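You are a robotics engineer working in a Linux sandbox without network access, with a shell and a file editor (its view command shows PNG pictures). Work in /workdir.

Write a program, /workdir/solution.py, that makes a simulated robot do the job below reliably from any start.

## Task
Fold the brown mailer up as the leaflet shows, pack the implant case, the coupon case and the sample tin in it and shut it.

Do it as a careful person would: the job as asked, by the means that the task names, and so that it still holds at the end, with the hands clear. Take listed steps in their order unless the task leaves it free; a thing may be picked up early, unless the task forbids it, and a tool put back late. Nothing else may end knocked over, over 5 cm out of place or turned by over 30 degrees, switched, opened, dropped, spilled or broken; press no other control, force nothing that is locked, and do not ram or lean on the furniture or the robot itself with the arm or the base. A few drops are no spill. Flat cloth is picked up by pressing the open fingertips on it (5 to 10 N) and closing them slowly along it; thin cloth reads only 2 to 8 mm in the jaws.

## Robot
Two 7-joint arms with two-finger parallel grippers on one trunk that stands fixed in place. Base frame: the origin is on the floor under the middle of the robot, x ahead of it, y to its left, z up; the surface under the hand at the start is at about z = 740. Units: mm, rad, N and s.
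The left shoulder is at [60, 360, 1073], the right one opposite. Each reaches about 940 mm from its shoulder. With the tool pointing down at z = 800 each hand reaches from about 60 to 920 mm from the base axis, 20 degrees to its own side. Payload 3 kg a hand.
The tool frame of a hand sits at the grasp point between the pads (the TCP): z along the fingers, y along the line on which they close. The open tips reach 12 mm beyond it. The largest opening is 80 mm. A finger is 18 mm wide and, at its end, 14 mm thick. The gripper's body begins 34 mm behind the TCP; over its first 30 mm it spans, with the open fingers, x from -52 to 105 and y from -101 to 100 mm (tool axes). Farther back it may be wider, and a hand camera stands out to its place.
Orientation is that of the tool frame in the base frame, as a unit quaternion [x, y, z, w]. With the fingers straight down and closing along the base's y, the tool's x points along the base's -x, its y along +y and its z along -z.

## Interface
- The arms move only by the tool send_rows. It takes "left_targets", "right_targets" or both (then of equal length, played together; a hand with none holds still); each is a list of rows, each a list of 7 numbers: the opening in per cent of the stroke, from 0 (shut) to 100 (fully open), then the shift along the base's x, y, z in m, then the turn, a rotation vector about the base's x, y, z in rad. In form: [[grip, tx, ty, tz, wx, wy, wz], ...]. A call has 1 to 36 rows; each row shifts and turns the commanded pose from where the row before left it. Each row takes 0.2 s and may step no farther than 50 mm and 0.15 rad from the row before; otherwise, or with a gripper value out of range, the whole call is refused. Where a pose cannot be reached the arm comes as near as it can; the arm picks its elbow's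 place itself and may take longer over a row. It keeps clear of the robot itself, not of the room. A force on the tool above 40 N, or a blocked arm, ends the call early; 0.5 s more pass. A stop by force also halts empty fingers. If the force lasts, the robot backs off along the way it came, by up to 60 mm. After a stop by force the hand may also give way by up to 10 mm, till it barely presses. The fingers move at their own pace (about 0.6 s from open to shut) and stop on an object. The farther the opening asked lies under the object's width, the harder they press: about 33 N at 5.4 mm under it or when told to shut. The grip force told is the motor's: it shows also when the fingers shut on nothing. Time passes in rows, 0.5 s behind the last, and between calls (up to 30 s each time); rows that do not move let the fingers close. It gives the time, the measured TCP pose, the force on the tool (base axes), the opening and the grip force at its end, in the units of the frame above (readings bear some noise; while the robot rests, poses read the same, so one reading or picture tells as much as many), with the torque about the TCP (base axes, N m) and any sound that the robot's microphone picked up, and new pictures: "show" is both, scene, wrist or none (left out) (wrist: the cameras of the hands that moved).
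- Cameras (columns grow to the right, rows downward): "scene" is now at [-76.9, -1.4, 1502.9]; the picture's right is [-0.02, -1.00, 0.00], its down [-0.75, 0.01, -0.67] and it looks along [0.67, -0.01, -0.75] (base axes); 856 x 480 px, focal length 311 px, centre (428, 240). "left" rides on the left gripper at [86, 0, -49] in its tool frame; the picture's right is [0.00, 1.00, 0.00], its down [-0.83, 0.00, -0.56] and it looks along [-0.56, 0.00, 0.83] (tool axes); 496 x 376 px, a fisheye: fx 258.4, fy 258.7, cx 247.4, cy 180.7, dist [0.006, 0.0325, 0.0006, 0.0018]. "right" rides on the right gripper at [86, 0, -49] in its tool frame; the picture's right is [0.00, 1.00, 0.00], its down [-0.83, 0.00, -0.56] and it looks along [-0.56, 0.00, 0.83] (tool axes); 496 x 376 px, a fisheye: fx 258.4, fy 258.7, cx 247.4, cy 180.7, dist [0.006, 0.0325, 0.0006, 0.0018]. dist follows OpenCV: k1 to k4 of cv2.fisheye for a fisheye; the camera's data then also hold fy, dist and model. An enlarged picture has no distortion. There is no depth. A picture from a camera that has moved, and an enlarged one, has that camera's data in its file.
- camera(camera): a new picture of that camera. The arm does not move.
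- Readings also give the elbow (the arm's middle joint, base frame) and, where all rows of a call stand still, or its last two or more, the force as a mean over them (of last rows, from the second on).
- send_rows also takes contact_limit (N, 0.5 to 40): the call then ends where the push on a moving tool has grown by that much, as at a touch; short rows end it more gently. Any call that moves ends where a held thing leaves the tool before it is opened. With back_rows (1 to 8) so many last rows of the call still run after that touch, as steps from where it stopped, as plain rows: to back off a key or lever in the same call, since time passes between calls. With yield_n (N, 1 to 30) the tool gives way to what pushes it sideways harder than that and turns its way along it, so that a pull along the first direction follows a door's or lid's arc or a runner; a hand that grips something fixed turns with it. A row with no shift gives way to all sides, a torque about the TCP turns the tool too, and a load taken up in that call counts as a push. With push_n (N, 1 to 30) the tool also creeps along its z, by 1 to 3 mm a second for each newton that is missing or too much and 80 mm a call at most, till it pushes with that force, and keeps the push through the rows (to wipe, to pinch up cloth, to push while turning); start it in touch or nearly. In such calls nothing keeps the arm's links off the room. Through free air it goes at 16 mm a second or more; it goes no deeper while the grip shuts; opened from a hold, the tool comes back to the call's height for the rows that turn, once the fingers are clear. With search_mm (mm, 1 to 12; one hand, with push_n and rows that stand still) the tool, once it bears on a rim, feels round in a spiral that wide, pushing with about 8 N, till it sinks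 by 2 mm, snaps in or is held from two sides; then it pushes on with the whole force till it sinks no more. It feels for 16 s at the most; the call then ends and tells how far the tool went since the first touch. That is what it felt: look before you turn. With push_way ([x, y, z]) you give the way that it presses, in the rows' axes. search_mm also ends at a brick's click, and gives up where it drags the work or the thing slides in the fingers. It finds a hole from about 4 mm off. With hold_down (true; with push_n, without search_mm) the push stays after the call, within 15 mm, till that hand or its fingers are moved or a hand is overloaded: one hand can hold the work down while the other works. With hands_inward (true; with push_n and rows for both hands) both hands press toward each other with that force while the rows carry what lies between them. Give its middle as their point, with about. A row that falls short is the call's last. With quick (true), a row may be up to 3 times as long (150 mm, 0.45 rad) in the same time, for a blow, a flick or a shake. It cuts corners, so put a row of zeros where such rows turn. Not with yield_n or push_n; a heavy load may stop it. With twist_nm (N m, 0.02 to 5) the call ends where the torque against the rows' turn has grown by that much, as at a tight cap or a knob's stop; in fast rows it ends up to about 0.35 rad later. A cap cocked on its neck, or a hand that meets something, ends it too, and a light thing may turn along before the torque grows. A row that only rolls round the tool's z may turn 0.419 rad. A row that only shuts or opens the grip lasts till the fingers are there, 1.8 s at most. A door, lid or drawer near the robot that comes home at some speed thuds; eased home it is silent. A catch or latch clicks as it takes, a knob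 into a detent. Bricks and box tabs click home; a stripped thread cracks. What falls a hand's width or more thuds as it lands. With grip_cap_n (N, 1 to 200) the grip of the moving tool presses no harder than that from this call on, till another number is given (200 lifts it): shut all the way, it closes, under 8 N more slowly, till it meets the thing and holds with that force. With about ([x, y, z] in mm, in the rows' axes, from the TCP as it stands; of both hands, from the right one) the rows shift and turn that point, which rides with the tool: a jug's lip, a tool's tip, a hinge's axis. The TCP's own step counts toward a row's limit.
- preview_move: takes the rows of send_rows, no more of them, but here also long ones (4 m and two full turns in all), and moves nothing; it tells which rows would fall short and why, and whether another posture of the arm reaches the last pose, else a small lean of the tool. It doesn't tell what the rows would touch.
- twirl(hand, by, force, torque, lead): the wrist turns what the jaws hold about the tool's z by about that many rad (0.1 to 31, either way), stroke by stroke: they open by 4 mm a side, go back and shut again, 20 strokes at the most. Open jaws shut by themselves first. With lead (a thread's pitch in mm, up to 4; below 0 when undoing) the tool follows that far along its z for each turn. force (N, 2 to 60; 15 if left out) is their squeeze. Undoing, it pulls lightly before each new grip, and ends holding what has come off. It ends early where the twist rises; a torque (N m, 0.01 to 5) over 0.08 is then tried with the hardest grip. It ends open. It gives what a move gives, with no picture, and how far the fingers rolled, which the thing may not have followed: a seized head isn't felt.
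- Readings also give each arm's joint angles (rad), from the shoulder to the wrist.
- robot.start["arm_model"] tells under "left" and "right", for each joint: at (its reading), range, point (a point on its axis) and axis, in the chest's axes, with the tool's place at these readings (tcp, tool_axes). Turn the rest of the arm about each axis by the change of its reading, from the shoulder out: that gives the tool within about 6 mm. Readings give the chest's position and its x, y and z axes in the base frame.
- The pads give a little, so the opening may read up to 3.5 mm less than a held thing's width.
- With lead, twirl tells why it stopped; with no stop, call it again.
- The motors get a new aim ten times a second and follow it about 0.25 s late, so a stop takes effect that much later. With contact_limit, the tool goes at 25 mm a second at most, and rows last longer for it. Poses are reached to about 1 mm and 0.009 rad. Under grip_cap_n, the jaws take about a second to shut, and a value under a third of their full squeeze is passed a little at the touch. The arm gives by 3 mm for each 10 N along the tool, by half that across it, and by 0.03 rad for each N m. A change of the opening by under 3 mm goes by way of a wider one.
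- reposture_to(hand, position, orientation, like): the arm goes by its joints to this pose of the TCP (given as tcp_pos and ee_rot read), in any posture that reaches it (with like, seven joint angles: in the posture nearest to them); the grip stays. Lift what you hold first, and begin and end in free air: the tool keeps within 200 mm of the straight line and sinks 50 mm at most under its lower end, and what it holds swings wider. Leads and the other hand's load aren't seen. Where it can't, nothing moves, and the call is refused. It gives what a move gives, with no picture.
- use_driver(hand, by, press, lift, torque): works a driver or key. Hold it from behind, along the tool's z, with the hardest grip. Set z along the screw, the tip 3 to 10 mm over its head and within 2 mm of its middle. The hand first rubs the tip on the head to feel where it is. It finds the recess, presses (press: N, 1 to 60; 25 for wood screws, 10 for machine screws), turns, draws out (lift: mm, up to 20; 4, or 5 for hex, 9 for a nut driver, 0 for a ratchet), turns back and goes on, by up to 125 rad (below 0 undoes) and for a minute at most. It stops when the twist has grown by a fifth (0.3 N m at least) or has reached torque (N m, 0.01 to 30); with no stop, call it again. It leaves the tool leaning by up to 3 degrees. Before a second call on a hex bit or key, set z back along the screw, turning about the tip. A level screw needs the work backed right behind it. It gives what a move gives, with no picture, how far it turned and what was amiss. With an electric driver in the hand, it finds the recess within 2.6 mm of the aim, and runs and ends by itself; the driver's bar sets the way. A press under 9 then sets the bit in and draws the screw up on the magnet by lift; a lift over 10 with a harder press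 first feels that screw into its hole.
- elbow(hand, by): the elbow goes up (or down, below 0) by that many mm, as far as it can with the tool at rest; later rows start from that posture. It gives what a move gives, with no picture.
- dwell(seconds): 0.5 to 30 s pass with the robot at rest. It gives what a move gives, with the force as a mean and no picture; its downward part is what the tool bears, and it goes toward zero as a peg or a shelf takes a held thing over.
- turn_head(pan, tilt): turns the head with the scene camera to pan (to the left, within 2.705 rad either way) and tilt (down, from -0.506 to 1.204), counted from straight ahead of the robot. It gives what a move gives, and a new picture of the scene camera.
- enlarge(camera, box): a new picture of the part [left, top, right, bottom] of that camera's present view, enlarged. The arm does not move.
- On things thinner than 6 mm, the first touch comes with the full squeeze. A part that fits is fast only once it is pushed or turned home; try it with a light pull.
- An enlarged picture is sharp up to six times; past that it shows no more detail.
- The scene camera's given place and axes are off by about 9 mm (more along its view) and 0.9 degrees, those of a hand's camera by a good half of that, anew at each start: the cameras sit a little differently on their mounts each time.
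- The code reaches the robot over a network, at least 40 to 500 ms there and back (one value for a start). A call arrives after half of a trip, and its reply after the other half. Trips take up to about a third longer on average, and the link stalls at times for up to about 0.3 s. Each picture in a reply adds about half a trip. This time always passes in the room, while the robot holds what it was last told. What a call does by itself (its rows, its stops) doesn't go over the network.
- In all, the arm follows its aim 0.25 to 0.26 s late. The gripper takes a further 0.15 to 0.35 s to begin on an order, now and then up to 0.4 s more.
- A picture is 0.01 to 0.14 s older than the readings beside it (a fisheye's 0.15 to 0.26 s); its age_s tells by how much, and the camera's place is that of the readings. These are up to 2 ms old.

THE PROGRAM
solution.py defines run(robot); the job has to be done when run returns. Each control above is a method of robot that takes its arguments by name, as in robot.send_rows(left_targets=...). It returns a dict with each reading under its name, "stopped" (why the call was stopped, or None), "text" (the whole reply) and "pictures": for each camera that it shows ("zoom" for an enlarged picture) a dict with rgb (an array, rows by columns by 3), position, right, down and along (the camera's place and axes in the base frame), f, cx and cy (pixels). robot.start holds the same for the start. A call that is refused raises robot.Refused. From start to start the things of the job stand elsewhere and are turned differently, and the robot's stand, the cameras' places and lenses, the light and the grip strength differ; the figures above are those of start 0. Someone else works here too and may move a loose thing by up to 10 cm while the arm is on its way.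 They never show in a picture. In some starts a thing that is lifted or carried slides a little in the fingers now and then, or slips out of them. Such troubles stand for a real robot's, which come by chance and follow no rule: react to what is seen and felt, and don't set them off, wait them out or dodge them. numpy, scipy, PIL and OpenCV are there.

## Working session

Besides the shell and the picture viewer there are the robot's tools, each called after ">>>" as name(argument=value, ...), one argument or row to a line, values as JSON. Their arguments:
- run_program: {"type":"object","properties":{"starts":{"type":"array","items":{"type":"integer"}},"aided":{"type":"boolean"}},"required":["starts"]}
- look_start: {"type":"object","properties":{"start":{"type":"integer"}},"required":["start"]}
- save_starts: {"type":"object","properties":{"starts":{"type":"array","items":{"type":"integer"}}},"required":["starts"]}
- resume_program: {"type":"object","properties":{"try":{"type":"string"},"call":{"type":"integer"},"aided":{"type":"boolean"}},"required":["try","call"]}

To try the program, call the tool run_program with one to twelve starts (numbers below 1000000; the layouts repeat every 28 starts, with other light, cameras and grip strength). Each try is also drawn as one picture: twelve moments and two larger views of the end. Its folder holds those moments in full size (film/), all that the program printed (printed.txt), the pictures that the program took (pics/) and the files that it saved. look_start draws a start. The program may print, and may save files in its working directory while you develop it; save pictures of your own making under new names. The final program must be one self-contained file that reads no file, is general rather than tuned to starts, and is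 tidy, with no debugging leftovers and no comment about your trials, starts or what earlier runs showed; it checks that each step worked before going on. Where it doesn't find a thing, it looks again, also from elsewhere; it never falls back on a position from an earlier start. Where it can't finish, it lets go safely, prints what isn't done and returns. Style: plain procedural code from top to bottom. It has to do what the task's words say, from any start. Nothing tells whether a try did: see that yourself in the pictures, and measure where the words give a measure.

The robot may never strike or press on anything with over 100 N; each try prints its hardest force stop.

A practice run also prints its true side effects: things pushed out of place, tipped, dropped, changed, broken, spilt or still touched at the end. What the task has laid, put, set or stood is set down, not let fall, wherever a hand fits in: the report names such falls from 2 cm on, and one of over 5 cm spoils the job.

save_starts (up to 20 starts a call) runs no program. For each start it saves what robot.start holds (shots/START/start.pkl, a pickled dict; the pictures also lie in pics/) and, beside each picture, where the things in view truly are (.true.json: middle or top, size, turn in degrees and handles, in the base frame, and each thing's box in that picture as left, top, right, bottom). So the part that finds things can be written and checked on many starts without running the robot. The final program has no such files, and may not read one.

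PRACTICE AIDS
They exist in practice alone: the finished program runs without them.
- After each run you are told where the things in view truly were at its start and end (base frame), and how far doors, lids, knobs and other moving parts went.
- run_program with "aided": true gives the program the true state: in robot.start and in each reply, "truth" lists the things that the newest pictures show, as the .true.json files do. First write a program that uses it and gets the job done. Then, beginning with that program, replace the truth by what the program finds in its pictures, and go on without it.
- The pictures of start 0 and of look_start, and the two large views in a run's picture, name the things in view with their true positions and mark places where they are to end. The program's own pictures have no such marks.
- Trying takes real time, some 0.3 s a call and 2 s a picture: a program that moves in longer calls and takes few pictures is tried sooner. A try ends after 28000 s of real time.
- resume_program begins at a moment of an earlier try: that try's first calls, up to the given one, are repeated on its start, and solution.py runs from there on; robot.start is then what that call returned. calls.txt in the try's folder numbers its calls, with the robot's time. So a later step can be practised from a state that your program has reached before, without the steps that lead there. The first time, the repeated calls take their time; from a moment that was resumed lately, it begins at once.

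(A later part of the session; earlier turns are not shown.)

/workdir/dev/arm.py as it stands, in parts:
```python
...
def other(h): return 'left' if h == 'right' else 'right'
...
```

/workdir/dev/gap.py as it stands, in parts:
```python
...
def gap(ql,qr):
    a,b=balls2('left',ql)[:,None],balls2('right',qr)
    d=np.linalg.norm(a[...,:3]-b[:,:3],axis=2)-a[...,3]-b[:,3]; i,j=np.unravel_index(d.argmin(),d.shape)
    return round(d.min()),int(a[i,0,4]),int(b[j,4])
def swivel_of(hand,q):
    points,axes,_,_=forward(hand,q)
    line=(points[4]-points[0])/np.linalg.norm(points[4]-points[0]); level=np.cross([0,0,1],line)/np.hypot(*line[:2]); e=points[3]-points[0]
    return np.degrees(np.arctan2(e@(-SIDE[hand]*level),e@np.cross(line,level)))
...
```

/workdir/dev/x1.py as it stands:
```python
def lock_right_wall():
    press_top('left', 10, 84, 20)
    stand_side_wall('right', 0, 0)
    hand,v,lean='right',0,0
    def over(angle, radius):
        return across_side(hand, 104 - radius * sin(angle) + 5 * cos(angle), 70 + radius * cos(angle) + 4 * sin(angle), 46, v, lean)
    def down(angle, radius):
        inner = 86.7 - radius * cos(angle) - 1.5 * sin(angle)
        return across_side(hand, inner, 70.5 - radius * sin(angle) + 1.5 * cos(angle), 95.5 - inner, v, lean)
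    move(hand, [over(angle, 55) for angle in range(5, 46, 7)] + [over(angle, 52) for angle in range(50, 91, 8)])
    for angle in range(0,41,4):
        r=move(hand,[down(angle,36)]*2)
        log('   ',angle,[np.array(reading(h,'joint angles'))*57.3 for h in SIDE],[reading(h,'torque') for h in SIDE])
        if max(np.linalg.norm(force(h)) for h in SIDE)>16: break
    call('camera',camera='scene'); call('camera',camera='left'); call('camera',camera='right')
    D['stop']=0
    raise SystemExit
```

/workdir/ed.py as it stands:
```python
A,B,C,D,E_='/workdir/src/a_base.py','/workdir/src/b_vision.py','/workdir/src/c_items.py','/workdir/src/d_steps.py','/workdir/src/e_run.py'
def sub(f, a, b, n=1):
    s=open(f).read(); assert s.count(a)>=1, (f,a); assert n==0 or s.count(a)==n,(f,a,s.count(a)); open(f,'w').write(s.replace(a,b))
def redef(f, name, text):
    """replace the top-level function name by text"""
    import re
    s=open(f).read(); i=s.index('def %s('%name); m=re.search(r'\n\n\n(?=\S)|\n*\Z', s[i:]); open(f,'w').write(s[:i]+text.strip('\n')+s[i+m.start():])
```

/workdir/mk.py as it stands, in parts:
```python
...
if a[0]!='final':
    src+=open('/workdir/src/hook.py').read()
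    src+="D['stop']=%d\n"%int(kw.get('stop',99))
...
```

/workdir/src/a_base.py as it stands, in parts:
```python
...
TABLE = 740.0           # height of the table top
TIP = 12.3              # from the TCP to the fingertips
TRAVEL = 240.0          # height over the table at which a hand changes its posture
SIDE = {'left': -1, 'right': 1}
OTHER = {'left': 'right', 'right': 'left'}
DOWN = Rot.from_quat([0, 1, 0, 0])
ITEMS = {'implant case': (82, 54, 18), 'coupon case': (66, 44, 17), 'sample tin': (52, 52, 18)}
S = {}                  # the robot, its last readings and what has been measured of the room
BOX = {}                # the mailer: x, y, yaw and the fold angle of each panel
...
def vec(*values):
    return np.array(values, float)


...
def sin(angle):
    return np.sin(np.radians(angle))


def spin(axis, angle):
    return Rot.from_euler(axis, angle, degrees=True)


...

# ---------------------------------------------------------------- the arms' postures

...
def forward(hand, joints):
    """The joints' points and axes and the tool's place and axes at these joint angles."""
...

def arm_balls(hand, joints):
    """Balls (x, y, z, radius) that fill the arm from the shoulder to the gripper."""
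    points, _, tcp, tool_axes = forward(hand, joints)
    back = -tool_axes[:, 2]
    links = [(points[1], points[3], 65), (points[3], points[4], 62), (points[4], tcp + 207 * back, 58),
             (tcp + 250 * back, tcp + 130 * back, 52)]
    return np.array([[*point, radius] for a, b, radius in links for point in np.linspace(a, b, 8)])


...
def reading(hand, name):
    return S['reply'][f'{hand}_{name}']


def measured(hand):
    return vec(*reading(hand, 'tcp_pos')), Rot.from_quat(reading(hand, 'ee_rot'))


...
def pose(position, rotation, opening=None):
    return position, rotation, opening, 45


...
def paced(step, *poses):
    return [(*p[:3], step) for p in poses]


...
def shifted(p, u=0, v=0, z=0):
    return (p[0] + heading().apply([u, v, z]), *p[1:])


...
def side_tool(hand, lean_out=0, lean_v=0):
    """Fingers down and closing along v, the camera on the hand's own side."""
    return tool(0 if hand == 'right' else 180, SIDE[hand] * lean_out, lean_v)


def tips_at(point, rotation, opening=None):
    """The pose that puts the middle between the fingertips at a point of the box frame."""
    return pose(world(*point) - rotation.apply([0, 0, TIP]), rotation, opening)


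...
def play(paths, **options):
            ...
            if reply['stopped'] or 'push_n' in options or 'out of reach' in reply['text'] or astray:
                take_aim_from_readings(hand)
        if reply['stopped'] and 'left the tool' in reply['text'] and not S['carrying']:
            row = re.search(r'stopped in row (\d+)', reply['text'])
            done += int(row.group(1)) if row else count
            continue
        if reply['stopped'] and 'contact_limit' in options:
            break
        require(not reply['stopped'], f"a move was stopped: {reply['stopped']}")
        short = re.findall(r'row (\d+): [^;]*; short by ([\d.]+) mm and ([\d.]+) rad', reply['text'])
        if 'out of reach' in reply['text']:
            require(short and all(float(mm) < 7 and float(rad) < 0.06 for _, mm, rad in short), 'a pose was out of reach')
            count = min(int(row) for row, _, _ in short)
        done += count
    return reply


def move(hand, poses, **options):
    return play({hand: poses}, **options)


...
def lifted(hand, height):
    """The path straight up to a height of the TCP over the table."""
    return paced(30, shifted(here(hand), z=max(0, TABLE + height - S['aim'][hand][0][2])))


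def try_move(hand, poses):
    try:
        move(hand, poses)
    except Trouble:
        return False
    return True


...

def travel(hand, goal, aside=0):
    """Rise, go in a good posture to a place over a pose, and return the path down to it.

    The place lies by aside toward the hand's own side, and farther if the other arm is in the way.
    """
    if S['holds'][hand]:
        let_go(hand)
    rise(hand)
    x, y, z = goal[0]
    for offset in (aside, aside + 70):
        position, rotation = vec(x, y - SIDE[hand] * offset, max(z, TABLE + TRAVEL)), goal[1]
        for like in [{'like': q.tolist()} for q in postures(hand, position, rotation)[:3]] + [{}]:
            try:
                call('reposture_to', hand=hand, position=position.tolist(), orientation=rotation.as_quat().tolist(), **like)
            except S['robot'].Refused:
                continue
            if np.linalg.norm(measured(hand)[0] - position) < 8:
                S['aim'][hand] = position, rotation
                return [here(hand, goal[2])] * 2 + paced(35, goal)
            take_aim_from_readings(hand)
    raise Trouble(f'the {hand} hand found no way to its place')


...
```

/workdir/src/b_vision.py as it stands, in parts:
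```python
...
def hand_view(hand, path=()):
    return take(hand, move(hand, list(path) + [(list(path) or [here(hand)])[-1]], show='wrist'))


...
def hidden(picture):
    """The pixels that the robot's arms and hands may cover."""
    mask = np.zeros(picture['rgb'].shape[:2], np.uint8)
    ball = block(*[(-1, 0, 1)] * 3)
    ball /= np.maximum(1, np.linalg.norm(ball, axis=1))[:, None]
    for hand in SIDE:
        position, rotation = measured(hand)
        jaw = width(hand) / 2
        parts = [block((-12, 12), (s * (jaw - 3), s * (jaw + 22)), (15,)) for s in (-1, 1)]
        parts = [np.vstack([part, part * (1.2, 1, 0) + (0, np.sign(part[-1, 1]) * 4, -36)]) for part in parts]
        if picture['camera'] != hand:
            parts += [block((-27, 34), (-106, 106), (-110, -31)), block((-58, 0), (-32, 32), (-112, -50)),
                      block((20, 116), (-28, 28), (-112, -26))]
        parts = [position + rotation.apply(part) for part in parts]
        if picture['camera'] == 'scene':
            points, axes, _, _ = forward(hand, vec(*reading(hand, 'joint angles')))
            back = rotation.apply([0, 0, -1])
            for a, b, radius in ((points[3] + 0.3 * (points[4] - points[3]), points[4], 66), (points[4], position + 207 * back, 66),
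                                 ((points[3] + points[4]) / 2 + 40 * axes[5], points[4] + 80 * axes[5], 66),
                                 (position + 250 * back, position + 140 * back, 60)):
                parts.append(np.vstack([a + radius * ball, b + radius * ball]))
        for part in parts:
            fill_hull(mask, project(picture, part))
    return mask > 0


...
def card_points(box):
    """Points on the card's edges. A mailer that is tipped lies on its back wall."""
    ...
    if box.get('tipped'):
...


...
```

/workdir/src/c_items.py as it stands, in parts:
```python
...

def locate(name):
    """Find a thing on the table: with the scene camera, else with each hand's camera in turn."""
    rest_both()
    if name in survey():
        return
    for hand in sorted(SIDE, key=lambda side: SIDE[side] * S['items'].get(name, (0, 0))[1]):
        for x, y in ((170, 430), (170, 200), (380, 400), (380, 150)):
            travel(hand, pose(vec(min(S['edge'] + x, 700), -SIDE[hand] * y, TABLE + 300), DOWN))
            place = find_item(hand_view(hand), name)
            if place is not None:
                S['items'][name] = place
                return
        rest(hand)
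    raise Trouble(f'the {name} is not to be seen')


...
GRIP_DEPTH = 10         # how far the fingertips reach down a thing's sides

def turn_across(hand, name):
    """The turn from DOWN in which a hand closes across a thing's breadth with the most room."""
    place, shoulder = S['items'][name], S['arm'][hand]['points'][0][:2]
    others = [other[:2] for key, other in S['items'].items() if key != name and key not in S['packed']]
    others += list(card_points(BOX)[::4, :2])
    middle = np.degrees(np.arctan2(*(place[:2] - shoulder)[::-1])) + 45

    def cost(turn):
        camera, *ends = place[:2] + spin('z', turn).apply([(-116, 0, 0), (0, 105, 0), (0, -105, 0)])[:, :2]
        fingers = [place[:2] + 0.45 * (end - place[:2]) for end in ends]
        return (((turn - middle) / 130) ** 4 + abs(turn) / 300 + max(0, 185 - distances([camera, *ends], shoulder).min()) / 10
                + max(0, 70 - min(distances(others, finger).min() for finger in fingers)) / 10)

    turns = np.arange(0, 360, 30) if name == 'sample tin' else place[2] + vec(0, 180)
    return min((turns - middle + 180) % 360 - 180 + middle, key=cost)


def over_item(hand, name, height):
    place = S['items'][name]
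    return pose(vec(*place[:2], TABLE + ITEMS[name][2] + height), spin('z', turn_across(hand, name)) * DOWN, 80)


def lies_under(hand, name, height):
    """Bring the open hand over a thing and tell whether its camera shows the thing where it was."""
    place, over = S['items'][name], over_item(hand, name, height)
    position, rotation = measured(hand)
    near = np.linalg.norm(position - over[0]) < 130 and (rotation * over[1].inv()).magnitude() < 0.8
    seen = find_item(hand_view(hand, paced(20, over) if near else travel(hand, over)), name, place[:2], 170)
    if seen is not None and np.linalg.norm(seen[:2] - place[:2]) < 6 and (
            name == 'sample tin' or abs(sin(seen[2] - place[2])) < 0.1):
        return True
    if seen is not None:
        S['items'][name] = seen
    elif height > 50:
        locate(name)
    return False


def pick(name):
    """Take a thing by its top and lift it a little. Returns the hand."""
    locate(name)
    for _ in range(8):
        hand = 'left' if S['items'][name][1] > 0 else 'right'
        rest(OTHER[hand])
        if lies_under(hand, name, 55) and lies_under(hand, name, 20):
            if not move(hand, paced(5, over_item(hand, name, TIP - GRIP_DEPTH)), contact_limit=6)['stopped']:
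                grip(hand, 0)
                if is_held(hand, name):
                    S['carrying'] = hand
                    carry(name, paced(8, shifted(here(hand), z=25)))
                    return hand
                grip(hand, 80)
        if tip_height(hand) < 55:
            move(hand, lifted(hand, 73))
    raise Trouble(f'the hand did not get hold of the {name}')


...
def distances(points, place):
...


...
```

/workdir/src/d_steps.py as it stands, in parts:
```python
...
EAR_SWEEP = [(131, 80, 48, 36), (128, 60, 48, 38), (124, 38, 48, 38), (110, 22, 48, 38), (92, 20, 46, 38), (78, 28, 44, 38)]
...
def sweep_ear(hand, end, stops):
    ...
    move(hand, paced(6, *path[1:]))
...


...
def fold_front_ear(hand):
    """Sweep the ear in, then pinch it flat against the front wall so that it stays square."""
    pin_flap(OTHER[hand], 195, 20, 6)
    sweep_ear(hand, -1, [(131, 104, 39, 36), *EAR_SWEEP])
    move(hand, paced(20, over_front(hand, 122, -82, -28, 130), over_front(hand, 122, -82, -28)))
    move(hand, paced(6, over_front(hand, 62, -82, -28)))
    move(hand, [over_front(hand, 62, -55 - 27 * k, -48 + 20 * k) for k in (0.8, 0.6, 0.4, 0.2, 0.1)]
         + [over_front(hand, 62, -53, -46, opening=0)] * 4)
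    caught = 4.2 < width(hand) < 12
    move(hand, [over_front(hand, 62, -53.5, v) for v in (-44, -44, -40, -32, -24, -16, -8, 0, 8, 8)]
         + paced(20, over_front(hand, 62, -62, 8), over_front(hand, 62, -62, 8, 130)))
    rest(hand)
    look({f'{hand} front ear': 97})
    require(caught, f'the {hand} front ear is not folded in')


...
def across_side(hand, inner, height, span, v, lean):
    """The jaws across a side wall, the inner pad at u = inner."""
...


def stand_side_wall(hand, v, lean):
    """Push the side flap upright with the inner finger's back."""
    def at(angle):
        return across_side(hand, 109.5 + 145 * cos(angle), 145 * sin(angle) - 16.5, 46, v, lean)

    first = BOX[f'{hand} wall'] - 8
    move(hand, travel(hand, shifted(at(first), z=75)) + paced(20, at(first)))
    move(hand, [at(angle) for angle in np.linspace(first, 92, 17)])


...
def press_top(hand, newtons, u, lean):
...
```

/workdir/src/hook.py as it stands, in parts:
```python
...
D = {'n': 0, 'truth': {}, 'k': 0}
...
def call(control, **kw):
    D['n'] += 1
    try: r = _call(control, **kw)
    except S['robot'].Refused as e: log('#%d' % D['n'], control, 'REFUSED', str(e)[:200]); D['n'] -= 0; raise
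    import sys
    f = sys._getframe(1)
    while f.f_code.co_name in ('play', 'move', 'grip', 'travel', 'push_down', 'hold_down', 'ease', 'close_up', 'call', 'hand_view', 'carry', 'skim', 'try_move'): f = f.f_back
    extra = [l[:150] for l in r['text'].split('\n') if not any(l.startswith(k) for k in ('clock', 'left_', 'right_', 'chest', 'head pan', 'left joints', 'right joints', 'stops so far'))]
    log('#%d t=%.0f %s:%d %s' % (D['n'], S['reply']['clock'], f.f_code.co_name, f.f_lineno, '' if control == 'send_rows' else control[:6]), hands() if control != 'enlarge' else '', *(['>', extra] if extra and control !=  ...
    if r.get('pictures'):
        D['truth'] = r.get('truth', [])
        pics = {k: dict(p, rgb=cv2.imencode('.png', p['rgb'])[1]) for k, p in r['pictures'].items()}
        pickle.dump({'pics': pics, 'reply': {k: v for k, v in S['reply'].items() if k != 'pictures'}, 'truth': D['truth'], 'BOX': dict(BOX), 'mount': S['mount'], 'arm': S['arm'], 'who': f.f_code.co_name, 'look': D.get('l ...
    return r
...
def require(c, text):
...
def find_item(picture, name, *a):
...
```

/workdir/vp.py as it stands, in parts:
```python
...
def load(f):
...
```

>>> run_program(
  starts=[10],
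  aided=true,
)

```text
start 10: the program ran to its end; ended at 83 s after 36 calls; force stops 0; side effects: none; picture: runs/097_start10/film.png
truly, at the start (base frame, mm): brown mailer middle [368.0, -82.0, 741.0], turned -82.0 degrees; implant case middle [516.0, 245.0, 749.0], turned 65.0 degrees; brown mailer inside top [372.0, -82.0, 743.0], turned -82.0 degrees; coupon case middle [310.0, -315.0, 748.0], turned 10.0 degrees; sample tin middle [475.0, -467.0, 749.0], turned -140.0 degrees; brown mailer left lid wing middle [523.0, 46.0, 741.0], turned to 0.0 degrees (shut 90.0, open 0.0); brown mailer left back ear middle [437.0, 40.0, 741.0], turned to 0.0 degrees (shut 90.0, open 0.0); brown mailer left outer wall middle [352.0, 45.0, 741.0], turned to -0.0 degrees (shut 90.0, open 0.0); brown mailer left wall top middle [347.0, 82.0, 741.0], turned to -0.0 degrees (shut 90.0, open 0.0); brown mailer lid middle [537.0, -60.0, 741.0], turned to -0.0 degrees (shut 90.0, open 0.0); brown mailer back wall middle [454.0, -71.0, 741.0], turned to -0.0 degrees (shut 90.0, open 0.0); brown mailer left inner wall middle [342.0, 119.0, 741.0], turned to -0.0 degrees (shut 90.0, open 0.0); brown mailer right inner wall middle [395.0, -283.0, 741.0], turned to -0.0 degrees (shut 90.0, open 0.0); brown mailer tuck flap middle [617.0, -49.0, 741.0], turned to -0.0 degrees (shut 90.0, open 0.0); brown mailer right wall top middle [390.0, -247.0, 741.0], turned to -0.0 degrees (shut 90.0, open 0.0); brown mailer left front ear middle [270.0, 18.0, 741.0], turned to -0.0 degrees (shut 90.0, open 0.0)
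truly, at the end (base frame, mm): brown mailer middle [368.0, -82.0, 741.0], turned -82.0 degrees; implant case middle [516.0, 245.0, 749.0], turned 65.0 degrees; brown mailer inside top [372.0, -82.0, 743.0], turned -82.0 degrees; coupon case middle [310.0, -315.0, 748.0], turned 10.0 degrees; sample tin middle [475.0, -467.0, 749.0], turned -140.0 degrees; brown mailer left lid wing middle [523.0, 46.0, 741.0], turned to 0.0 degrees (shut 90.0, open 0.0); brown mailer left back ear middle [437.0, 40.0, 741.0], turned to 0.0 degrees (shut 90.0, open 0.0); brown mailer right front ear middle [299.0, -205.0, 741.0], turned to -0.0 degrees (shut 90.0, open 0.0); brown mailer left outer wall middle [352.0, 45.0, 741.0], turned to -0.0 degrees (shut 90.0, open 0.0); brown mailer left wall top middle [347.0, 82.0, 741.0], turned to -0.0 degrees (shut 90.0, open 0.0); brown mailer right outer wall middle [385.0, -209.0, 741.0], turned to -0.0 degrees (shut 90.0, open 0.0); brown mailer right wall top middle [390.0, -247.0, 741.0], turned to -0.0 degrees (shut 90.0, open 0.0); brown mailer lid middle [537.0, -60.0, 741.0], turned to -0.0 degrees (shut 90.0, open 0.0); brown mailer back wall middle [454.0, -71.0, 741.0], turned to -0.0 degrees (shut 90.0, open 0.0); brown mailer left inner wall middle [342.0, 119.0, 741.0], turned to -0.0 degrees (shut 90.0, open 0.0); brown mailer right inner wall middle [395.0, -283.0, 741.0], turned to -0.0 degrees (shut 90.0, open 0.0)
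truly, parts that move: brown mailer left lid wing turns from 90 (shut) to 0 (open) degrees: 0 at the start, 0 to 0 on the way, 0 at the end; brown mailer left back ear turns from 90 (shut) to 0 (open) degrees: 0 at the start, 0 to 0 on the way, 0 at the end; brown mailer left outer wall turns from 90 (shut) to 0 (open) degrees: -0 at the start, -0 to -0 on the way, -0 at the end; brown mailer left wall top turns from 90 (shut) to 0 (open) degrees: -0 at the start, -0 to -0 on the way, -0 at the end; brown mailer lid turns from 90 (shut) to 0 (open) degrees: -0 at the start, -0 to -0 on the way, -0 at the end; brown mailer back wall turns from 90 (shut) to 0 (open) degrees: -0 at the start, -0 to -0 on the way, -0 at the end; brown mailer left inner wall turns from 90 (shut) to 0 (open) degrees: -0 at the start, -0 to -0 on the way, -0 at the end; brown mailer right inner wall turns from 90 (shut) to 0 (open) degrees: -0 at the start, -0 to -0 on the way, -0 at the end
ody; short by 13.0 mm and 0.0 rad; another posture of the arm reaches the last pose)
310 -315 190 None noIK
285 -360 10 0 noIK
285 -360 10 25 noIK
285 -360 10 None noIK
285 -360 100 0 noIK
285 -360 100 25 noIK
285 -360 100 None noIK
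285 -360 190 0 noIK
285 -360 190 25 noIK
285 -360 190 None noIK
330 -360 10 0 [  0. -50.  -0. 172.  -0.  58. -10.] every row is in reach
330 -360 10 25 [-153.   55.  150.  170.  -27.   64.   12.] right hand would fall short: row 5, 6, 7, 8, 9, 10, 11, 12 (row 5: the arm would meet the robot's body; short by 20.0 mm and 0.0 rad; another posture of the arm reaches the last pose)
330 -360 10 None noIK
330 -360 100 0 [  -1.  -50.    1.  172.    1.   58. -101.] every row is in reach
330 -360 100 25 [ 22. -53. -25. 171. -23.  62. -82.] every row is in reach
330 -360 100 None noIK
330 -360 190 0 [   2.  -50.   -3.  172.   -2.   58. -188.] right hand would fall short: row 5, 6, 7, 8, 9, 10, 11, 12 (row 5: the arm would meet the robot's body; short by 10.0 mm and 0.0 rad; another posture of the arm reaches the last pose)
330 -360 190 25 [  23.  -54.  -26.  171.  -24.   62. -171.] right hand would fall short: row 5, 6, 7, 8, 9, 10, 11, 12 (row 5: the arm would meet the robot's body; short by 10.0 mm and 0.0 rad; another posture of the arm reaches the last pose)
330 -360 190 None noIK
290 -220 10 0 [ 30. -50.   1. 172.   1.  58.  21.] every row is in reach
290 -220 10 25 [-123.   55.  151.  171.  -26.   63.   42.] right hand would fall short: row 5, 6, 7, 8, 9, 10, 11, 12 (row 5: the arm would meet the robot's body; short by 20.0 mm and 0.0 rad; another posture of the arm reaches the last pose)
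290 -220 10 None noIK
290 -220 100 0 [ 31. -50.  -0. 172.  -0.  58. -69.] every row is in reach
290 -220 100 25 [-122.   55.  150.  171.  -27.   64.  -47.] right hand would fall short: row 5, 6, 7, 8, 9, 10, 11, 12 (row 5: the arm would meet the robot's body; short by 20.0 mm and 0.0 rad; another posture of the arm reaches the last pose)
290 -220 100 None noIK
290 -220 190 0 [  31.  -50.    0.  172.    0.   58. -159.] right hand would fall short: row 12 (row 12: joint 3, 7 at its end (1 is at the shoulder); short by 20.0 mm and 0.0 rad; another posture of the arm reaches the last pose)
290 -220 190 25 [-121.   56.  149.  170.  -28.   64. -136.] right hand would fall short: row 5, 6, 7, 8, 9, 10, 11, 12 (row 5: the arm would meet the robot's body; short by 20.0 mm and 0.0 rad; another posture of the arm reaches the last pose)
290 -220 190 None noIK
```

```bash
cd /workdir; head -c 1500 runs/097_start10/printed.txt; ls shots; python3 - <<'E'
import json,glob,numpy as np
edges={0:396,1:245,2:297,3:348,4:256,5:296,6:298,7:354,8:296,9:246,10:245,11:348,12:306,13:345}
for s in range(14):
    f=glob.glob(f'shots/{s}/pics/*scene*.true.json')
    if not f: continue
    T=json.load(open(f[0])); T=T if isinstance(T,list) else T.get('things',T)
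    out=[]
    for t in T:
        if t['name'] in ('implant case','coupon case','sample tin','brown mailer'):
            c=t.get('centre') or t.get('middle'); out.append('%s (%d,%d,%d) r=%d'%(t['name'][:3],c[0],c[1],t['yaw'],np.hypot(c[0]-60,abs(c[1])-360)))
    print(s,edges[s],*out)
E
grep -h "item " runs/09[0-5]*/log.txt | awk '{print $2,$3,$7,$8,$9}' | sort | uniq -c | sort -k2 | head -70
```

```text
310 -315 10 0 [ 16. -55.  -7. 174.  -6.  61.   5.] right hand would fall short: row 6 (row 6: joint 2, 4 at its end (1 is at the shoulder); short by 10.0 mm and 0.0 rad; another posture of the arm reaches the last pose)
310 -315 10 25 [-146.   59.  153.  173.  -26.   65.   20.] right hand would fall short: row 3, 4, 5, 6, 7, 8, 9, 10, 11, 12 (row 3: the arm would meet the robot's body; short by 13.0 mm and 0.0 rad; another posture of the arm reaches the last pose)
310 -315 10 None noIK
310 -315 100 0 [ 16. -54.  -6. 174.  -6.  61. -85.] right hand would fall short: row 6 (row 6: joint 2, 4 at its end (1 is at the shoulder); short by 10.0 mm and 0.0 rad; another posture of the arm reaches the last pose)
310 -315 100 25 [ 30. -57. -22. 173. -21.  64. -73.] right hand would fall short: row 3, 4, 5, 6, 7, 8, 9, 10, 11, 12 (row 3: the arm would meet the robot's body; short by 4.0 mm and 0.0 rad; another posture of the arm reaches the last pose)
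310 -315 100 None noIK
310 -315 190 0 [  19.  -55.  -10.  174.   -9.   61. -173.] right hand would fall short: row 3, 4, 5, 6, 7, 8, 9, 10, 11, 12 (row 3: the arm would meet the robot's body; short by 4.0 mm and 0.0 rad; another posture of the arm reaches the last pose)
310 -315 190 25 [-122.   76.  130.  170.  -48.   83. -140.] right hand would fall short: row 3, 4, 5, 6, 7, 8, 9, 10, 11, 12 (row 3: the arm would meet the robot's body; short by 13.0 mm and 0.0 rad; another posture of the arm reaches the last pose)
310 -315 190 None noIK
280
1
10
11
12
13
2
3
4
5
6
7
8
9
0 396 bro (605,-52,-137) r=626 imp (514,335,-148) r=454 cou (526,-368,-28) r=466 sam (550,-275,-90) r=497
1 245 bro (415,44,-87) r=475 imp (334,316,72) r=277 cou (433,-270,51) r=383 sam (537,-147,-161) r=522
2 297 bro (434,-125,-68) r=441 imp (415,258,120) r=369 cou (505,-458,-38) r=455 sam (626,-309,70) r=568
3 348 bro (482,165,-117) r=464 imp (550,508,137) r=511 cou (488,-122,92) r=489 sam (522,-339,122) r=462
4 256 bro (414,40,-64) r=477 imp (417,318,-158) r=359 cou (356,-285,89) r=305 sam (401,-400,-127) r=343
5 296 bro (518,5,-32) r=579 imp (438,275,-57) r=387 cou (392,-221,-169) r=359 sam (552,-245,-133) r=505
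6 298 bro (517,119,-36) r=516 imp (422,420,44) r=366 cou (374,-243,-114) r=335 sam (455,-145,100) r=449
7 354 bro (525,-39,-118) r=565 imp (474,211,-47) r=439 cou (445,-315,-5) r=387 sam (536,-346,5) r=476
8 296 bro (459,-10,-156) r=530 imp (421,263,39) r=373 cou (446,-279,-149) r=394 sam (590,-348,-152) r=530
9 246 bro (425,162,-115) r=415 imp (338,436,158) r=288 cou (438,-238,98) r=397 sam (481,-112,-26) r=488
10 245 bro (368,-82,-82) r=414 imp (516,245,65) r=470 cou (310,-315,10) r=254 sam (475,-467,-140) r=428
11 348 bro (456,42,-64) r=507 imp (470,527,-106) r=442 cou (683,-86,-38) r=680 sam (449,-285,-56) r=396
12 306 bro (435,159,-117) r=425 imp (548,456,-128) r=497 cou (471,-252,87) r=424 sam (374,-111,126) r=400
13 345 bro (507,42,-115) r=548 imp (521,401,-108) r=462 cou (466,-266,-75) r=416 sam (633,-331,-96) r=573
      1 coupon case 0. ] [402.0,
      2 coupon case 0. ] [442.0,
      2 coupon case 1. ] [402.0,
      6 coupon case 1. ] [441.0,
      7 coupon case 1. ] [442.0,
      1 coupon case 1. ] [465.0,
      2 coupon case 1. ] [501.0,
      1 coupon case 1. ] [521.0,
      1 coupon case 1. ] [607.0,
      3 coupon case 1. ] [626.0,
      5 coupon case 10. ] [310.0,
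      3 coupon case 104. ] [466.0,
      4 coupon case 104. ] [504.0,
      2 coupon case 105. ] [466.0,
      9 coupon case 11. ] [310.0,
      3 coupon case 142. ] [505.0,
      1 coupon case 143. ] [505.0,
      7 coupon case 152. ] [526.0,
      6 coupon case 153. ] [526.0,
      1 coupon case 2. ] [465.0,
      6 coupon case 51. ] [433.0,
     14 coupon case 52. ] [433.0,
      1 coupon case 52.] [433.0, -270.0,
      1 coupon case 65. ] [374.0,
      4 coupon case 66. ] [374.0,
      3 coupon case 748.0] 0.0 0
     14 coupon case 89. ] [356.0,
     10 coupon case 91. ] [488.0,
      1 coupon case ] [500.0, -29.0,
      1 coupon case ] [504.0, -28.0,
     15 implant case ] [334.0, 316.0,
     11 implant case ] [397.0, 436.0,
      5 implant case ] [415.0, 258.0,
     10 implant case ] [417.0, 318.0,
      4 implant case ] [418.0, 435.0,
      5 implant case ] [419.0, 425.0,
      4 implant case ] [419.0, 426.0,
      6 implant case ] [422.0, 420.0,
      5 implant case ] [439.0, 395.0,
      1 implant case ] [461.0, 380.0,
      1 implant case ] [498.0, 24.0,
      1 implant case ] [502.0, 26.0,
      5 implant case ] [514.0, 335.0,
     14 implant case ] [516.0, 245.0,
      5 implant case ] [521.0, 401.0,
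     13 implant case ] [550.0, 508.0,
      3 implant case ] [633.0, 409.0,
      6 implant case ] [633.0, 410.0,
      1 sample tin 100. ] [455.0,
      1 sample tin 100.3] [455.0, -145.0,
      3 sample tin 121. ] [522.0,
      2 sample tin 122.3] [522.0, -339.0,
      1 sample tin 122.7] [522.0, -339.0,
      4 sample tin 122.9] [522.0, -339.0,
      3 sample tin 123.7] [522.0, -339.0,
      1 sample tin 17.8] [537.0, -147.0,
      6 sample tin 18.4] [537.0, -147.0,
     12 sample tin 19.1] [537.0, -147.0,
      2 sample tin 19.1] [581.0, -245.0,
      6 sample tin 19.3] [537.0, -147.0,
      1 sample tin 19.7] [537.0, -147.0,
      1 sample tin 20. ] [537.0,
      4 sample tin 40.6] [475.0, -467.0,
      1 sample tin 40.8] [475.0, -467.0,
      7 sample tin 41. ] [475.0,
      2 sample tin 42.1] [475.0, -467.0,
      5 sample tin 46.7] [602.0, -285.0,
      1 sample tin 48. ] [602.0,
      1 sample tin 48.2] [602.0, -285.0,
      1 sample tin 48.8] [602.0, -285.0,
```

```bash
cd /workdir
python3 - <<'E'
exec(open('ed.py').read())
redef(A,'inverse','''
def inverse(hand, position, rotation, joints, swivel=None):
    """Joint angles for a pose, or None: with the elbow swung outward by swivel, else the nearest ones."""
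    low, high = S['arm'][hand]['range'].T
    for _ in range(40):
        points, axes, tcp, tool_axes = forward(hand, joints)
        error = np.r_[(position - tcp) / 300, Rot.from_matrix(rotation.as_matrix() @ tool_axes.T).as_rotvec()]
        jacobian = np.vstack([np.cross(axes, tcp - points).T / 300, axes.T])
        if swivel is not None:
            line = (points[4] - points[0]) / np.linalg.norm(points[4] - points[0])
            level = np.cross([0, 0, 1], line) / np.hypot(*line[:2])
            elbow = points[3] - points[0]
            out, up = -SIDE[hand] * level, np.cross(line, level)
            a, b = elbow @ out, elbow @ up
            swing = np.cross(axes[:3], elbow) @ (b * out - a * up) / (a * a + b * b)
            error = np.r_[error, np.radians(swivel) - np.arctan2(a, b)]
            jacobian = np.vstack([jacobian, np.r_[swing, 0, 0, 0, 0]])
        if np.abs(error).max() < 2e-3:
            return joints
        change = jacobian.T @ np.linalg.solve(jacobian @ jacobian.T + 1e-3 * np.eye(len(error)), error)
        joints = np.clip(joints + change / max(1, 4 * np.abs(change).max()), low, high)
    return None
''')
redef(A,'arm_balls','''
def arm_links(hand, joints):
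    """The arm from the shoulder to the gripper as rods (end, end, radius); the third is the wrist's side plate."""
    points, axes, tcp, tool_axes = forward(hand, joints)
    back, inward, halfway = -tool_axes[:, 2], SIDE[hand] * axes[5], (points[3] + points[4]) / 2
    return [(points[1], points[3], 65), (points[3], points[4], 58), (halfway + 35 * inward, points[4] + 80 * inward, 52),
            (points[4], tcp + 207 * back, 56), (tcp + 250 * back, tcp + 135 * back, 50)]


def room_between(hand, joints):
    """How far an arm in this posture stays from the other arm."""
    mine, others = (np.array([[*point, radius] for a, b, radius in links for point in np.linspace(a, b, 8)])
                    for links in (arm_links(hand, joints), arm_links(OTHER[hand], vec(*reading(OTHER[hand], 'joint angles')))))
    return (np.linalg.norm(mine[:, None, :3] - others[:, :3], axis=2) - mine[:, 3:] - others[:, 3]).min()
''')
redef(A,'postures','''
def strain(hand, joints):
    """How near a posture is to the joints' ends, to a straight wrist and to the other arm."""
    if joints is None:
        return 2
    low, high = S['arm'][hand]['range'].T
    cramp = np.maximum(0, 0.6 - np.minimum(joints - low, high - joints))
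    return 4 * cramp @ cramp + 2 * max(0, 0.3 - joints[5]) + max(0, 60 - room_between(hand, joints)) / 40


def postures(hand, position, rotation, later):
    """Postures that reach a pose; first those with the least strain there and in the poses that come later."""
    found = []
    for swivel in range(-20, 60, 10):
        for roll in (-2.4, -0.8, 0.8):
            q = inverse(hand, position, rotation, vec(0.2, 0.3, 0.2, 2.0, 0, 1.0, roll), swivel)
            if q is None or any(np.abs(q - known).max() < 0.1 for _, known in found):
                continue
            chain = [q]
            for p in later:
                chain.append(None if chain[-1] is None else inverse(hand, *p[:2], chain[-1]))
            cost = ((swivel - 25) / 60) ** 2 + 0.05 * (q[0] ** 2 + q[2] ** 2 + q[4] ** 2)
            found.append((cost + max(strain(hand, joints) for joints in chain), q))
    return [q for _, q in sorted(found, key=lambda entry: entry[0])]
''')
sub(A,'def travel(hand, goal, aside=0):','def travel(hand, goal, aside=0, later=()):')
sub(A,'''    """Rise, go in a good posture to a place over a pose, and return the path down to it.
''','''    """Rise, go to a place over a pose in a posture that also suits the later poses, and return the path down.
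''')
sub(A,'postures(hand, position, rotation)[:3]','postures(hand, position, rotation, [goal, *later])[:3]')
sub(A,'''        require(not reply['stopped'], f"a move was stopped''','''        if reply['stopped']:
            S['holds'] = {hand: hold and 'slack' for hand, hold in S['holds'].items()}
        require(not reply['stopped'], f"a move was stopped''')
sub(B,'''            points, axes, _, _ = forward(hand, vec(*reading(hand, 'joint angles')))
            back = rotation.apply([0, 0, -1])
            for a, b, radius in ((points[3] + 0.3 * (points[4] - points[3]), points[4], 66), (points[4], position + 207 * back, 66),
                                 ((points[3] + points[4]) / 2 + 40 * axes[5], points[4] + 80 * axes[5], 66),
                                 (position + 250 * back, position + 140 * back, 60)):
                parts.append(np.vstack([a + radius * ball, b + radius * ball]))
''','''            (elbow, wrist, thickness), *links = arm_links(hand, vec(*reading(hand, 'joint angles')))[1:]
            for a, b, radius in [(elbow + 0.3 * (wrist - elbow), wrist, thickness), *links]:
                parts.append(np.vstack([a + (radius + 10) * ball, b + (radius + 10) * ball]))
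''')
sub(D,"sweep_ear(hand, -1, [(131, 104, 39, 36), *EAR_SWEEP])","sweep_ear(hand, -1, [(131, 97, 30, 36), (131, 92, 42, 36), *EAR_SWEEP])")
sub(D,"press_top('left', 10, 84, 20)","press_top('left', 10, 84, 28)")
sub(D,"    move(hand, travel(hand, shifted(at(first), z=75)) + paced(20, at(first)))","    later = [at(92), across_side(hand, 50, 70, 46, v, lean)]\n    move(hand, travel(hand, shifted(at(first), z=75), later=later) + paced(20, at(first)))")
redef(C,'turn_across','''
def lean_from_shoulder(hand, name, turn):
    """How far a hand leans along and across a thing so near its shoulder that the arm would be cramped."""
    away = S['items'][name][:2] - S['arm'][hand]['points'][0][:2]
    lean = np.clip((325 - np.linalg.norm(away)) / 3.8, 0, 22)
    return spin('z', -turn).apply([*away, 0])[:2] * lean / np.linalg.norm(away)


def turn_across(hand, name):
    """The turn from DOWN in which a hand closes across a thing's breadth with the most room."""
    place, shoulder = S['items'][name], S['arm'][hand]['points'][0][:2]
    others = [other[:2] for key, other in S['items'].items() if key != name and key not in S['packed']]
    others += list(card_points(BOX)[::4, :2])
    middle = np.degrees(np.arctan2(*(place[:2] - shoulder)[::-1])) + 45

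    def cost(turn):
        camera, *ends = place[:2] + spin('z', turn).apply([(-116, 0, 0), (0, 105, 0), (0, -105, 0)])[:, :2]
        fingers = [place[:2] + 0.45 * (end - place[:2]) for end in ends]
        return (((turn - middle) / 130) ** 4 + abs(turn) / 300 + max(0, 165 - distances([camera, *ends], shoulder).min()) / 15
                + max(0, 70 - min(distances(others, finger).min() for finger in fingers)) / 10
                + abs(lean_from_shoulder(hand, name, turn)[1]) / 8 + 5 * sum(abs(turn - bad) < 40 for bad in S['bad turns']))

    turns = np.arange(0, 360, 30) if name == 'sample tin' else place[2] + vec(0, 180)
    return min((turns - middle + 180) % 360 - 180 + middle, key=cost)
''')
redef(C,'over_item','''
def over_item(hand, name, height):
    """The open hand with its fingertips at a height over a thing's top. Low down it leans little across the thing."""
    turn, limit = turn_across(hand, name), 8.5 + height / 4
    along, across = lean_from_shoulder(hand, name, turn)
    rotation = spin('z', turn) * spin('y', along) * spin('x', -np.clip(across, -limit, limit)) * DOWN
    return pose(vec(*S['items'][name][:2], TABLE + ITEMS[name][2] + height) - rotation.apply([0, 0, TIP]), rotation, 80)
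''')
redef(C,'lies_under','''
def lies_under(hand, name, height):
    """Bring the open hand over a thing and tell whether its camera shows the thing where it was."""
    place, over = S['items'][name], over_item(hand, name, height)
    position, rotation = measured(hand)
    near = np.linalg.norm(position - over[0]) < 130 and (rotation * over[1].inv()).magnitude() < 0.8
    if not try_move(hand, paced(20, over) if near else travel(hand, over)):
        S['bad turns'].append(turn_across(hand, name))
        return False
    seen = find_item(hand_view(hand), name, place[:2], 170)
    if seen is not None and np.linalg.norm(seen[:2] - place[:2]) < 6 and (
            name == 'sample tin' or abs(sin(seen[2] - place[2])) < 0.1):
        return True
    if seen is not None:
        S['items'][name] = seen
    elif height > 40:
        locate(name)
    return False
''')
sub(C,"    locate(name)\n    for _ in range(8):","    locate(name)\n    S['bad turns'] = []\n    for _ in range(8):")
sub(C,"lies_under(hand, name, 55) and lies_under(hand, name, 20)","lies_under(hand, name, 43) and lies_under(hand, name, 8)")
sub(C,"over_item(hand, name, TIP - GRIP_DEPTH)","over_item(hand, name, -GRIP_DEPTH)")
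sub(C,"            move(hand, lifted(hand, 73))","            try_move(hand, lifted(hand, 73))")
H='/workdir/src/hook.py'
sub(H,"    if r.get('pictures'):","""    if control != 'enlarge' and 'arm' in S:
        open('joints.txt', 'a').write('#%d %s room %.0f L %s R %s\\n' % (D['n'], f.f_code.co_name, room_between('left', vec(*reading('left', 'joint angles'))), *(np.degrees(reading(h, 'joint angles')).round().astype(int).tolist() for h in SIDE)))
    if r.get('pictures'):""")
E
python3 - <<'E'
exec(open('/workdir/dev/gap.py').read())
import time
p,vv=load('runs/095_start3/view_251.pkl'); st=pickle.load(open('runs/095_start3/state_15.pkl','rb')); BOX.update(st['BOX'])
spot=tips_at((-84,0,80),side_tool('left',28))
t=time.time(); P=postures('left',vec(*spot[0][:2],TABLE+TRAVEL),spot[1],[spot]); print(time.time()-t)
ql=inverse('left',*spot[:2],P[0]); print(np.degrees(P[0]),np.degrees(ql),swivel_of('left',ql))
S['reply']['left_joint angles']=list(ql)
w0=across_side('right',237,120,46,0,0); later=[w0,across_side('right',104,128,46,0,0),across_side('right',50,70,46,0,0)]
for q in postures('right',vec(*w0[0][:2],TABLE+TRAVEL),w0[1],later)[:4]:
    q2=q
    for l in later: q2=inverse('right',*l[:2],q2)
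    print(np.degrees(q),np.degrees(q2),swivel_of('right',q2),room_between('right',q2))
for h in SIDE:
    for q in postures(h,vec(430,-SIDE[h]*400,TABLE+260),DOWN,[])[:2]: print(h,np.degrees(q),swivel_of(h,q))
E
```

```text
0.11198616027832031
[ 22.9  -1.5   4.2 138.   42.7  39.4 -98.4] [  22.9   19.     7.3  135.5   62.7   25.4 -120.8] 2.3864365200179947
[ 13.1 -12.4   0.1 147.3   0.   45.   16.1] [ 25.5  20.6   7.5 134.   -6.1  25.7  40.8] 2.6396798398298373 59.570257943745275
[-92.8  40.  107.6 144.  -45.3  59.6  49.6] [-28.2  40.5  58.6 129.7 -56.3  41.7  74.1] 33.816107921685024 59.50892119232631
[-98.9  31.  112.4 145.1 -36.2  53.8  43. ] [-20.2  33.3  50.3 130.9 -46.5  35.7  68.3] 25.132585120906118 59.508333692214876
[-88.5  49.3 105.2 142.9 -53.1  66.4  55. ] [-34.7  49.9  66.1 128.6 -66.   49.9  79. ] 44.582099478898506 59.507882969689206
left [ 13.6 -26.9 -20.3 155.7 -11.8  50.4   2.9] 9.985241397239214
left [ -6.1 -25.4   0.  155.9   0.   49.5  -6.2] -0.010499875840822206
right [ 13.5 -26.9 -20.3 155.7 -11.8  50.4   2.9] 9.977227183427795
right [ -6.2 -25.4   0.  156.    0.   49.5  -6.2] -0.010522746652104542
```

```bash
cd /workdir; python3 - <<'E'
exec(open('ed.py').read())
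sub(A,'''        for roll in (-2.4, -0.8, 0.8):
            q = inverse(hand, position, rotation, vec(0.2, 0.3, 0.2, 2.0, 0, 1.0, roll), swivel)
''','''        for tilt, roll in ((0.3, -2.4), (0.3, -0.8), (0.3, 0.8), (-0.4, -2), (-0.4, 0.4)):
            q = inverse(hand, position, rotation, vec(0.2, tilt, 0.7 * tilt, 2.0, 0, 1.0, roll), swivel)
''')
E
python3 - <<'E'
exec(open('/workdir/dev/gap.py').read())
p,vv=load('runs/095_start3/view_251.pkl')
for h in SIDE:
    for q in postures(h,vec(430,-SIDE[h]*400,TABLE+260),DOWN,[])[:2]: print(h,np.degrees(q),swivel_of(h,q))
E
./mk hook
```

```text
left [ 30.1 -31.1 -37.  155.1 -22.9  53.   11.6] 20.05522938314897
left [ 42.4 -37.2 -48.9 154.1 -32.9  57.1  19.3] 30.01664809750498
right [ 30.  -31.2 -37.  155.1 -23.   53.   11.5] 20.054969420520102
right [ 42.2 -37.2 -48.9 154.2 -32.9  57.1  19.2] 30.016323146638644
```

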